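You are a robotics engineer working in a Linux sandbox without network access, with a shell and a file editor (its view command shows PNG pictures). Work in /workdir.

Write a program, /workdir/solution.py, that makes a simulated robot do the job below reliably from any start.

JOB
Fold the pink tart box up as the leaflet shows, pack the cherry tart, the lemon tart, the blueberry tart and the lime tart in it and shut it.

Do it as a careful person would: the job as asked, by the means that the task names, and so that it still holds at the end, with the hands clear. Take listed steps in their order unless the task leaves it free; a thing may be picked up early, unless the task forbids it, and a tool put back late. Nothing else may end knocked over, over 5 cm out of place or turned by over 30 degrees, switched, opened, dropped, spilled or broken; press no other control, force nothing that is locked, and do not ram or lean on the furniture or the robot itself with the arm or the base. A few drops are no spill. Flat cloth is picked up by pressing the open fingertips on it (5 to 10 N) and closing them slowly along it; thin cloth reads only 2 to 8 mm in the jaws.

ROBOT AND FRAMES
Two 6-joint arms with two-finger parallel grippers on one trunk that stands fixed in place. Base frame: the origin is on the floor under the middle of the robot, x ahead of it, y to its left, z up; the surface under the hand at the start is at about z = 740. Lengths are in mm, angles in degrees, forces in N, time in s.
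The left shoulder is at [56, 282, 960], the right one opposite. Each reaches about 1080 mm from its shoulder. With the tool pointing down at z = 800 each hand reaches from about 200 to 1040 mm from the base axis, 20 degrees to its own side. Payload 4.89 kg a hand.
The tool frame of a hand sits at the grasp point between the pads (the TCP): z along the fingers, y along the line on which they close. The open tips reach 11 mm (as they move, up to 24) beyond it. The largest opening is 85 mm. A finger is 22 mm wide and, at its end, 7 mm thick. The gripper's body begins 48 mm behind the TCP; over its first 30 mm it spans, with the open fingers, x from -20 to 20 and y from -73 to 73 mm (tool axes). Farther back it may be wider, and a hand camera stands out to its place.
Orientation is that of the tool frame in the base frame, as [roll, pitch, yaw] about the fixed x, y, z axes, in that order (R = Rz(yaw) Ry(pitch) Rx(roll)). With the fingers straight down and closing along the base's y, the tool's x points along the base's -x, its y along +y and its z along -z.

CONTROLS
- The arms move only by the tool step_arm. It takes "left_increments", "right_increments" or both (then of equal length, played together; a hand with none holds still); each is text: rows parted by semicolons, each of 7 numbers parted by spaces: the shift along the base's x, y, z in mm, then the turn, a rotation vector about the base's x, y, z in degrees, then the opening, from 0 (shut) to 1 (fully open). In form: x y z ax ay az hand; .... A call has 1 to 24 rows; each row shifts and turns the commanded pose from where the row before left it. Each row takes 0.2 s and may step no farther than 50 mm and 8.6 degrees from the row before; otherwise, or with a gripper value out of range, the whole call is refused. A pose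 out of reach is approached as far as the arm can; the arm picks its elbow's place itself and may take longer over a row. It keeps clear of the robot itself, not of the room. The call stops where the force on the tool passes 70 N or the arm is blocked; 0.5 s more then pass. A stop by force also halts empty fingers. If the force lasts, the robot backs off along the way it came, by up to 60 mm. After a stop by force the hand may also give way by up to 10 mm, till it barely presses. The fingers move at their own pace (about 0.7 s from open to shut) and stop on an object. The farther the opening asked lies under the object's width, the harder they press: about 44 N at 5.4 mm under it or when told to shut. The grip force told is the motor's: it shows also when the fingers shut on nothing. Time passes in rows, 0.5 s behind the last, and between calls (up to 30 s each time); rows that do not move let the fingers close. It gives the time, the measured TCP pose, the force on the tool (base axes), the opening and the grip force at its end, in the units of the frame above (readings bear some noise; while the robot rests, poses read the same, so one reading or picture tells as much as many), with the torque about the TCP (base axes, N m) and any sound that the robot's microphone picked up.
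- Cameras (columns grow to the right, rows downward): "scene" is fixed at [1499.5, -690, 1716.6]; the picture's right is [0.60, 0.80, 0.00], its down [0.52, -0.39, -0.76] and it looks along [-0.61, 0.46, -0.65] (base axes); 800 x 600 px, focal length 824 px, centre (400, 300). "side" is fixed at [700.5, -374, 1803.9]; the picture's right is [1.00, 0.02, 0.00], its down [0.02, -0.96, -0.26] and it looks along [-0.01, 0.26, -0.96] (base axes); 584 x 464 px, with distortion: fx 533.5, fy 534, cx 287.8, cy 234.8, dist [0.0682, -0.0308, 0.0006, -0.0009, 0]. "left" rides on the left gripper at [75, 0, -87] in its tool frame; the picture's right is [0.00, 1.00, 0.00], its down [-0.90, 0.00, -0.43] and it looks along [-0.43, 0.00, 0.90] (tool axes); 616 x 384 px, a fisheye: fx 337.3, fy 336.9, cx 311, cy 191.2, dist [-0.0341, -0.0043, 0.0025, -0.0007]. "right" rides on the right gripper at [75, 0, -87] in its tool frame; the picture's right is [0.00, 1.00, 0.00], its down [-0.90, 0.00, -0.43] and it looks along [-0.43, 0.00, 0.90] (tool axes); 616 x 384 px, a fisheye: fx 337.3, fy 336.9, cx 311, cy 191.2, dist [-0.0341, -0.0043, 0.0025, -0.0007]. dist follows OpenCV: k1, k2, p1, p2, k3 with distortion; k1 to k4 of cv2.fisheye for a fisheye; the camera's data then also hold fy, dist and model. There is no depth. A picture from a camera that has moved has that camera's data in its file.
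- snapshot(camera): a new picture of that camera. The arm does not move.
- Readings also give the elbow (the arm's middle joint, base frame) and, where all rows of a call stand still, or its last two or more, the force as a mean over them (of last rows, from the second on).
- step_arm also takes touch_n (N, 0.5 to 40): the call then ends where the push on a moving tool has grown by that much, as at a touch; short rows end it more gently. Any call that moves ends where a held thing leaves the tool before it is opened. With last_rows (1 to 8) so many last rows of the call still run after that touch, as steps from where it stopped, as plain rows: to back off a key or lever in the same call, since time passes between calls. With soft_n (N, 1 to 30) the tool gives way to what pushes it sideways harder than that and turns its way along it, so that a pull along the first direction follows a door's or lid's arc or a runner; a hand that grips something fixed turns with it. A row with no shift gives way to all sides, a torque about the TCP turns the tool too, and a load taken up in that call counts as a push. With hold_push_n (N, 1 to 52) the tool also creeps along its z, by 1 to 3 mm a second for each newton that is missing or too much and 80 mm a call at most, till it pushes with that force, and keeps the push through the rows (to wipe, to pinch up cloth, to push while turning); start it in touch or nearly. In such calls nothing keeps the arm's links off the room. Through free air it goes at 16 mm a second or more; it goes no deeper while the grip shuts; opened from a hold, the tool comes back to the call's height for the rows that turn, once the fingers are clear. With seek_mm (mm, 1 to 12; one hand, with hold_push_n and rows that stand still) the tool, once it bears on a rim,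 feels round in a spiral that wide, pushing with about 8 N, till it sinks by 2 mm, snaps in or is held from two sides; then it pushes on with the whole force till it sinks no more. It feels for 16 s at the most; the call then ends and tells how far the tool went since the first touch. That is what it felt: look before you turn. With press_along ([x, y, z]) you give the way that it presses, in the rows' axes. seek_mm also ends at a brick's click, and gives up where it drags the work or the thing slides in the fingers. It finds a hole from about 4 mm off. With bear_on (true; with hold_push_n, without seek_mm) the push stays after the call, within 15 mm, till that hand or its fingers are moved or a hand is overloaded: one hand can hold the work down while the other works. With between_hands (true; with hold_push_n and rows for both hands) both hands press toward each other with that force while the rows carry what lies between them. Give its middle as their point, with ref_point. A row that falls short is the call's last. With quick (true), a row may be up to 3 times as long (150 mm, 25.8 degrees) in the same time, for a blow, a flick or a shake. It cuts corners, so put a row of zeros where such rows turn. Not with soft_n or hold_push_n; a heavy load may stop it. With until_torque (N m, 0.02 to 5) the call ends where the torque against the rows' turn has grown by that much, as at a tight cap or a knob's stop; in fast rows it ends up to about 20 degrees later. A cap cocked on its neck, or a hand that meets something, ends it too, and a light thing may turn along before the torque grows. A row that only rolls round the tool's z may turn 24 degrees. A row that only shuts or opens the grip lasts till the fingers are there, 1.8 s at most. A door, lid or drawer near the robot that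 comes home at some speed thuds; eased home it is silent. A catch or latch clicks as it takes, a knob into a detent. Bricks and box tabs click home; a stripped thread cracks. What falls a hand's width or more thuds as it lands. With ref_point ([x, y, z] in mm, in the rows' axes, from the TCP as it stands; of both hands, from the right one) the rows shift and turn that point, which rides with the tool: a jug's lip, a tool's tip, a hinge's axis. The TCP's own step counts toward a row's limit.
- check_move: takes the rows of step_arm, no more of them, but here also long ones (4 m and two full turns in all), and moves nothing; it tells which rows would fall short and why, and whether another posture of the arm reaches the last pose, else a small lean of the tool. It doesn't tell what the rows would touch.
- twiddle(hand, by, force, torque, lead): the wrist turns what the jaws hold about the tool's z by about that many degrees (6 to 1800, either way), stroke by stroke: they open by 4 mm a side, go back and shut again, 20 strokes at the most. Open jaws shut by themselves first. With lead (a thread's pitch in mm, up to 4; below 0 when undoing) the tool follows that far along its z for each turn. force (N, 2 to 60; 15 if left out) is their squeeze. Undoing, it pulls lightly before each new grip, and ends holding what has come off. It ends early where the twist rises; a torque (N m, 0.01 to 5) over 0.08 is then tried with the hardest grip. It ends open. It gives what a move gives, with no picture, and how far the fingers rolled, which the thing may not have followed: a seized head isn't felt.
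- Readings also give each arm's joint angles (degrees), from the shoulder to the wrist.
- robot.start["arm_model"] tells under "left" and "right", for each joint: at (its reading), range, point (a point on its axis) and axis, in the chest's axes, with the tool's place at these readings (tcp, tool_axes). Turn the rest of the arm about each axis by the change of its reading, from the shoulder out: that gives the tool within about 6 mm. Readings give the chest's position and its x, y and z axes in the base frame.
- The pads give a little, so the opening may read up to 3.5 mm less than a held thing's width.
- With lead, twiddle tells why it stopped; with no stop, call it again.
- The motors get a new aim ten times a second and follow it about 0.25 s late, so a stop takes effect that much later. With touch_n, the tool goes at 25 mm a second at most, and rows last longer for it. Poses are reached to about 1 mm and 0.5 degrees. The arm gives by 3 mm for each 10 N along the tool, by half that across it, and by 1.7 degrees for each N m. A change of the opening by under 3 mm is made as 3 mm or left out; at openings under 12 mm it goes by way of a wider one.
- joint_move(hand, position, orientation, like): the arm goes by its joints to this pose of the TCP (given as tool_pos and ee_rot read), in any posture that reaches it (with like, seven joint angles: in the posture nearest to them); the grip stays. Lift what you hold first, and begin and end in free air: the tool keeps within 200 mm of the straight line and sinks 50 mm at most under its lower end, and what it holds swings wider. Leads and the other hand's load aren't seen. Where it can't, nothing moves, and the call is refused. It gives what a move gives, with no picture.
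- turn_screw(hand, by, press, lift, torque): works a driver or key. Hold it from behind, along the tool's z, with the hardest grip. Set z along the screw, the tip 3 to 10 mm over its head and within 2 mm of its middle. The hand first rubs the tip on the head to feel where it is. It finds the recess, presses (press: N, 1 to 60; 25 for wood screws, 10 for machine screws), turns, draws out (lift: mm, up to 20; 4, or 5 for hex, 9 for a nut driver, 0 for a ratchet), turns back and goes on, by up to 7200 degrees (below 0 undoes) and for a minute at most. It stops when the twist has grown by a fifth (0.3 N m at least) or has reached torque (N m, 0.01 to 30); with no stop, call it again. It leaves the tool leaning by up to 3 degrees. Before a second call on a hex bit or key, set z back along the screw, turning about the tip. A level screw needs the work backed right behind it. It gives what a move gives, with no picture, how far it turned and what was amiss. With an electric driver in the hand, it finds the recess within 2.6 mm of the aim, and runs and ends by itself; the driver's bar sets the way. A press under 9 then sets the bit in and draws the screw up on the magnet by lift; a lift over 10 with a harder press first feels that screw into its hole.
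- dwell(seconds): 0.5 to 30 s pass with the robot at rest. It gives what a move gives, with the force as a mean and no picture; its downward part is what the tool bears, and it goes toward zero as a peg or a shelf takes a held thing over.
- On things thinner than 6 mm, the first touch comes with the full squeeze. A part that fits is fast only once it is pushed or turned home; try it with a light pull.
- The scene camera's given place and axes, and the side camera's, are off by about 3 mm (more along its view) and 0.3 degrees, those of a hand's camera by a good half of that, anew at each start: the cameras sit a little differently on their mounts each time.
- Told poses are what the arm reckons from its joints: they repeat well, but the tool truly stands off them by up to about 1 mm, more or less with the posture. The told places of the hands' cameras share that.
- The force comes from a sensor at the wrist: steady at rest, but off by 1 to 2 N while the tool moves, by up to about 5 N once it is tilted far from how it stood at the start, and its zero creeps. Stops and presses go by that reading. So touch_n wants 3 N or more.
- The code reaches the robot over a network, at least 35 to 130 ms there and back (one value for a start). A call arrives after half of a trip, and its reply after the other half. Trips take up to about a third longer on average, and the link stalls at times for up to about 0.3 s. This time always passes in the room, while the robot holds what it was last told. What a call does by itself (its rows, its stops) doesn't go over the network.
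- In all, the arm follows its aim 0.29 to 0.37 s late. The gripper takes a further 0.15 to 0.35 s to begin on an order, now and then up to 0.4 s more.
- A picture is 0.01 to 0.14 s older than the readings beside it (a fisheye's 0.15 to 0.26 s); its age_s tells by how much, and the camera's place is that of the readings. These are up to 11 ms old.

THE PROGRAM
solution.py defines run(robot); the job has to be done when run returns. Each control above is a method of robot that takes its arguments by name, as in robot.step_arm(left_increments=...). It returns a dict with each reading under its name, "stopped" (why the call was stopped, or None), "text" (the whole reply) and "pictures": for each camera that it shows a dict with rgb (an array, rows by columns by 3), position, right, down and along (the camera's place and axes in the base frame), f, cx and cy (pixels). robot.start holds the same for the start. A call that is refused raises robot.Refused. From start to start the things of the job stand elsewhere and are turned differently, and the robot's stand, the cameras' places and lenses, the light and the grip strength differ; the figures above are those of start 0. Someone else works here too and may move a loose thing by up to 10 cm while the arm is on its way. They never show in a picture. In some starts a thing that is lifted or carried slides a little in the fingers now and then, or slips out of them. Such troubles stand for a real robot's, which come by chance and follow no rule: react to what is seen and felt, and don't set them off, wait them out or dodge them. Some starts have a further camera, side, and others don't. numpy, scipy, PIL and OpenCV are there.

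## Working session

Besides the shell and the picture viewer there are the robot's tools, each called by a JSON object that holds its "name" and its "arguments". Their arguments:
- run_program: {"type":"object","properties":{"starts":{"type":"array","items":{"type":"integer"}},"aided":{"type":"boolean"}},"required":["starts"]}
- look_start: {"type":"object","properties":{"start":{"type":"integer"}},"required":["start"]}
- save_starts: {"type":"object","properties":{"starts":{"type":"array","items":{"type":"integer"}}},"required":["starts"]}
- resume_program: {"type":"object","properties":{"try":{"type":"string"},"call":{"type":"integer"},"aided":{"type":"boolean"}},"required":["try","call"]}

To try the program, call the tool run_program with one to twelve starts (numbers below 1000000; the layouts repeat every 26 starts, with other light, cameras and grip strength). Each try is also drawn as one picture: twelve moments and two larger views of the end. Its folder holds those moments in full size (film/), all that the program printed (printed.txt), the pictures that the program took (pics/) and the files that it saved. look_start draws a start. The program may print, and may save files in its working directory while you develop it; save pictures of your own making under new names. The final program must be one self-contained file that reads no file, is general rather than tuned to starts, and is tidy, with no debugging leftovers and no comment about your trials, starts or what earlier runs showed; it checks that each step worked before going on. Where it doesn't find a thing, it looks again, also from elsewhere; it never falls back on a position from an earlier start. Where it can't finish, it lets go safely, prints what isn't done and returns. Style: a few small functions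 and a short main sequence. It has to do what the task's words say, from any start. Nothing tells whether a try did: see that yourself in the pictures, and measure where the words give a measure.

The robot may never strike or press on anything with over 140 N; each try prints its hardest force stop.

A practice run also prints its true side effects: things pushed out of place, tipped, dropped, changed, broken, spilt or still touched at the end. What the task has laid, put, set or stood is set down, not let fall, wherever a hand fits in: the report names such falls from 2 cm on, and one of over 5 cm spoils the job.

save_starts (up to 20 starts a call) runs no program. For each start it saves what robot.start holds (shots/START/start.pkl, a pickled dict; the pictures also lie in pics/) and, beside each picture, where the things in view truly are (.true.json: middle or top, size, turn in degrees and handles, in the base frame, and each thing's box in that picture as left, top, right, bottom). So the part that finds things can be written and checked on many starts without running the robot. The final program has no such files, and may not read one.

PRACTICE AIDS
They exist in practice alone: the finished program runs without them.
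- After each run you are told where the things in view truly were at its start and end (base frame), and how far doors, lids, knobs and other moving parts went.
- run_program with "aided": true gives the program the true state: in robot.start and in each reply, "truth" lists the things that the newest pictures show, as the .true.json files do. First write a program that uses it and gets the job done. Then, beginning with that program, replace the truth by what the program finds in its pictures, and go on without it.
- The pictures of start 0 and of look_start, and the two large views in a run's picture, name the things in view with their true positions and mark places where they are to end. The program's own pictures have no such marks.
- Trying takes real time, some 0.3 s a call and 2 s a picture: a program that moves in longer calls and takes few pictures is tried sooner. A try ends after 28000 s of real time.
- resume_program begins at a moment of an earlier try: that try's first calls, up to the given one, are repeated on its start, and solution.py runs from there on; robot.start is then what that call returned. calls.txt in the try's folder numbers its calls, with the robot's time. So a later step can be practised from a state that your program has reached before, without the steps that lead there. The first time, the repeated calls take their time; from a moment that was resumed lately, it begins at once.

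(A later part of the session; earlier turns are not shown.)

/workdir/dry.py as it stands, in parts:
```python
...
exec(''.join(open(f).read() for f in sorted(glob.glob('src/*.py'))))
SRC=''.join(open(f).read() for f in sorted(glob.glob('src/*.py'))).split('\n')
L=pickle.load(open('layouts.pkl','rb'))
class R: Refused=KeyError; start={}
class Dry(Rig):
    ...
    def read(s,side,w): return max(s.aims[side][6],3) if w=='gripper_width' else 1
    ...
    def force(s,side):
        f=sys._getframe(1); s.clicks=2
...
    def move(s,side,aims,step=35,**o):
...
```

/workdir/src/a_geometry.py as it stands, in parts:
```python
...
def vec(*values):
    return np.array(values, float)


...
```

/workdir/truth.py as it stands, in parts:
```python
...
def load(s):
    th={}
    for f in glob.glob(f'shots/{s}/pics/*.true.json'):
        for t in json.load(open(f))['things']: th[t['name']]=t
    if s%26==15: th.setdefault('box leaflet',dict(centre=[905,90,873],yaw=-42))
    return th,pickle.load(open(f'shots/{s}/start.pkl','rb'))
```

{"name": "resume_program", "arguments": {"try": "077_start50", "call": 285, "aided": true}}

```text
start 50: the program ran to its end; ended at 627 s after 16 calls; force stops 1, the hardest at 70 N; side effects: none; picture: runs/081_start50/film.png
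truly, at the start (base frame, mm): pink tart box middle [603.0, -8.0, 741.0], turned -94.0 degrees; cherry tart middle [382.0, -125.0, 750.0], turned 176.0 degrees; pink tart box inside top [605.0, -8.0, 743.0], turned -94.0 degrees; lemon tart middle [298.0, 87.0, 750.0], turned -66.0 degrees; blueberry tart middle [996.0, -191.0, 750.0], turned 53.0 degrees; lime tart middle [1028.0, -11.0, 750.0], turned -119.0 degrees; box leaflet middle [733.0, 275.0, 873.0], turned -1.0 degrees; pink tart box left side middle [610.0, 99.0, 741.0], turned to -0.0 degrees (shut 90.0, open 0.0); pink tart box left back ear middle [721.0, 92.0, 741.0], turned to 0.0 degrees (shut 90.0, open 0.0); pink tart box right side middle [597.0, -115.0, 741.0], turned to -0.0 degrees (shut 90.0, open 0.0); pink tart box right back ear middle [708.0, -121.0, 741.0], turned to 0.0 degrees (shut 90.0, open 0.0); pink tart box left front ear middle [497.0, 106.0, 741.0], turned to -0.0 degrees (shut 90.0, open 0.0); pink tart box right front ear middle [484.0, -108.0, 741.0], turned to -0.0 degrees (shut 90.0, open 0.0); pink tart box left lid wing middle [831.0, 75.0, 741.0], turned to 0.0 degrees (shut 90.0, open 0.0); pink tart box right lid wing middle [819.0, -118.0, 741.0], turned to 0.0 degrees (shut 90.0, open 0.0); pink tart box back wall middle [715.0, -15.0, 741.0], turned to -0.0 degrees (shut 90.0, open 0.0)
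truly, at the end (base frame, mm): pink tart box middle [528.0, -89.0, 742.0], turned -99.0 degrees; cherry tart middle [463.0, 189.0, 750.0], turned -169.0 degrees; pink tart box inside top [530.0, -89.0, 743.0], turned -99.0 degrees; lemon tart middle [297.0, 88.0, 750.0], turned -66.0 degrees; blueberry tart middle [393.0, 143.0, 750.0], turned 97.0 degrees; lime tart middle [543.0, 122.0, 750.0], turned -96.0 degrees; pink tart box wall top middle [446.0, -75.0, 793.0], turned to 87.2 degrees (shut 90.0, open 0.0); pink tart box inner wall middle [449.0, -76.0, 768.0], turned to 92.0 degrees (shut 90.0, open 0.0); pink tart box front wall middle [442.0, -75.0, 767.0], turned to 89.4 degrees (shut 90.0, open 0.0); pink tart box left back ear middle [624.0, -50.0, 767.0], turned to 79.3 degrees (shut 90.0, open 0.0); pink tart box right back ear middle [608.0, -157.0, 767.0], turned to 76.5 degrees (shut 90.0, open 0.0); pink tart box left front ear middle [454.0, -23.0, 767.0], turned to 89.6 degrees (shut 90.0, open 0.0); pink tart box right front ear middle [437.0, -127.0, 767.0], turned to 89.6 degrees (shut 90.0, open 0.0); pink tart box back wall middle [639.0, -107.0, 742.0], turned to 0.0 degrees (shut 90.0, open 0.0); pink tart box left side middle [541.0, -8.0, 767.0], turned to 89.1 degrees (shut 90.0, open 0.0); pink tart box right side middle [515.0, -169.0, 767.0], turned to 89.1 degrees (shut 90.0, open 0.0)
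truly, parts that move: pink tart box left side turns from 90 (shut) to 0 (open) degrees: -0 at the start, -0 to 143.3 on the way, 89.1 at the end; pink tart box left back ear turns from 90 (shut) to 0 (open) degrees: 0 at the start, -18.1 to 148.7 on the way, 79.3 at the end; pink tart box right side turns from 90 (shut) to 0 (open) degrees: -0 at the start, -0 to 143.4 on the way, 89.1 at the end; pink tart box right back ear turns from 90 (shut) to 0 (open) degrees: 0 at the start, -18.1 to 150 on the way, 76.5 at the end; pink tart box left front ear turns from 90 (shut) to 0 (open) degrees: -0 at the start, -18.1 to 150.3 on the way, 89.6 at the end; pink tart box right front ear turns from 90 (shut) to 0 (open) degrees: -0 at the start, -18.1 to 149.1 on the way, 89.6 at the end; pink tart box left lid wing turns from 90 (shut) to 0 (open) degrees: 0 at the start, 0 to 0.1 on the way, 0.1 at the end; pink tart box right lid wing turns from 90 (shut) to 0 (open) degrees: 0 at the start, 0 to 0 on the way, 0 at the end
```

```bash
cd /workdir && ./L 60 | cut -c1-200
```

```text
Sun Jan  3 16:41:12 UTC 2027
/workdir/runs/081_start50
state (-1.26 1.04 3) (64.46 -2.39 6.5) (0.82 -0.79 1.6) (-57.01 3.54 12.59) stopped in row 4 (left hand): the force on the tool passed its limit at 70 N (the readings are from after the stop); the com
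248 press l[597.2 -102.3 5.5] w0/29.1 F[-7 6 51]
249 push_foot r[-57.7 0.1 9.7] w0/31.4 F[2 1 3] H[-8 5 51|67.6 -2.8 5.5] | 0 -1 0  fw=89 iw=64 lbe=79 lfe=90 ls=90 rbe=76 rfe=90 rs=90 wt=96
250 push_foot r[-61.4 0.1 10.7] w0/31.3 F[20 1 1] H[-9 4 52|67.4 -3.1 5.5] | 0 -1 0  iw=83 wt=83
251 push_foot r[-64.5 0.1 10.9] w0/31.5 F[20 1 1] H[-10 4 52|67.2 -3.1 5.5] | 0 -1 0  iw=94 wt=76
252 push_foot r[-67.1 -0.2 11.3] w0/31.3 F[20 1 0] H[-10 4 52|67.1 -3.2 5.5] | -1 -1 0  iw=103 wt=71
253 push_foot r[-70.0 -0.3 11.1] w0/31.2 F[22 0 2] H[-10 3 52|67.0 -3.2 5.6] | -1 -1 0  iw=109
254 push_foot r[-71.1 -0.1 10.9] w0/31.0 F[28 1 -2] H[-12 3 53|66.7 -3.3 5.6] | -1 -1 0 
255 push_foot r[-72.4 0.1 10.9] w0/31.5 F[33 1 -1] H[-13 1 51|65.8 -3.5 5.5] | -2 -1 0 
256 push_foot r[-73.8 0.4 10.9] w0/31.3 F[36 0 -2] H[-17 1 52|64.1 -3.8 5.6] | -4 -1 0 
257 push_foot r[-73.7 -0.0 9.4] w0/31.3 F[2 0 1] H[-15 1 50|64.0 -3.9 5.6] | -4 -1 0  iw=101 wt=80
258 push_foot r[-73.9 -0.4 9.5] w0/31.1 F[30 0 -6] H[-17 1 51|64.0 -3.9 5.6] | -4 -1 0 
259 push_foot r[-74.5 0.3 9.7] w0/31.1 F[36 1 -9] H[-20 1 53|63.3 -3.8 5.5] | -5 -1 0 
260 lock_front r[-89.1 0.2 68.9] w0/31.3 F[-0 -0 0] H[-16 0 50|64.0 -4.1 5.6] | -4 -1 0 
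261 lock_front r[-87.4 1.0 53.1] w0/28.4 F[-3 -3 36] H[-13 -0 49|64.6 -4.1 5.6] | -3 -0 0  iw=93 wt=86 heard: click, click click, click
== 10 fold_front from 247 t=627 H51-56 fw=89 iw=92 lbe=79 lfe=90 ls=89 rbe=76 rfe=90 rs=89 wt=87
calls 263
```

```bash
cd /workdir; python3 - <<'E'
s=open('dry.py').read()
s=s.replace("        return vec(*f.f_locals['out'][:2],0)*5*('idle' in f.f_locals) if 'out' in f.f_locals else vec(0,0,10)*('idle' in f.f_locals)",
"        if 'idle =' in SRC[f.f_lineno-1]: return vec(0,0,0)\n        if f.f_code.co_name=='push_foot': return vec(50,0,0)\n        return vec(*f.f_locals['out'][:2],0)*9 if 'out' in f.f_locals else vec(0,0,10)")
s=s.replace("L=pickle.load(","SRC=''.join(open(f).read() for f in sorted(glob.glob('src/*.py'))).split('\\n')\nL=pickle.load(")
open('dry.py','w').write(s)
E
OMP_NUM_THREADS=1 timeout 550 python3 dry.py 5 2>&1 | tail -25 | cut -c1-160
```

```text
(no output)
```

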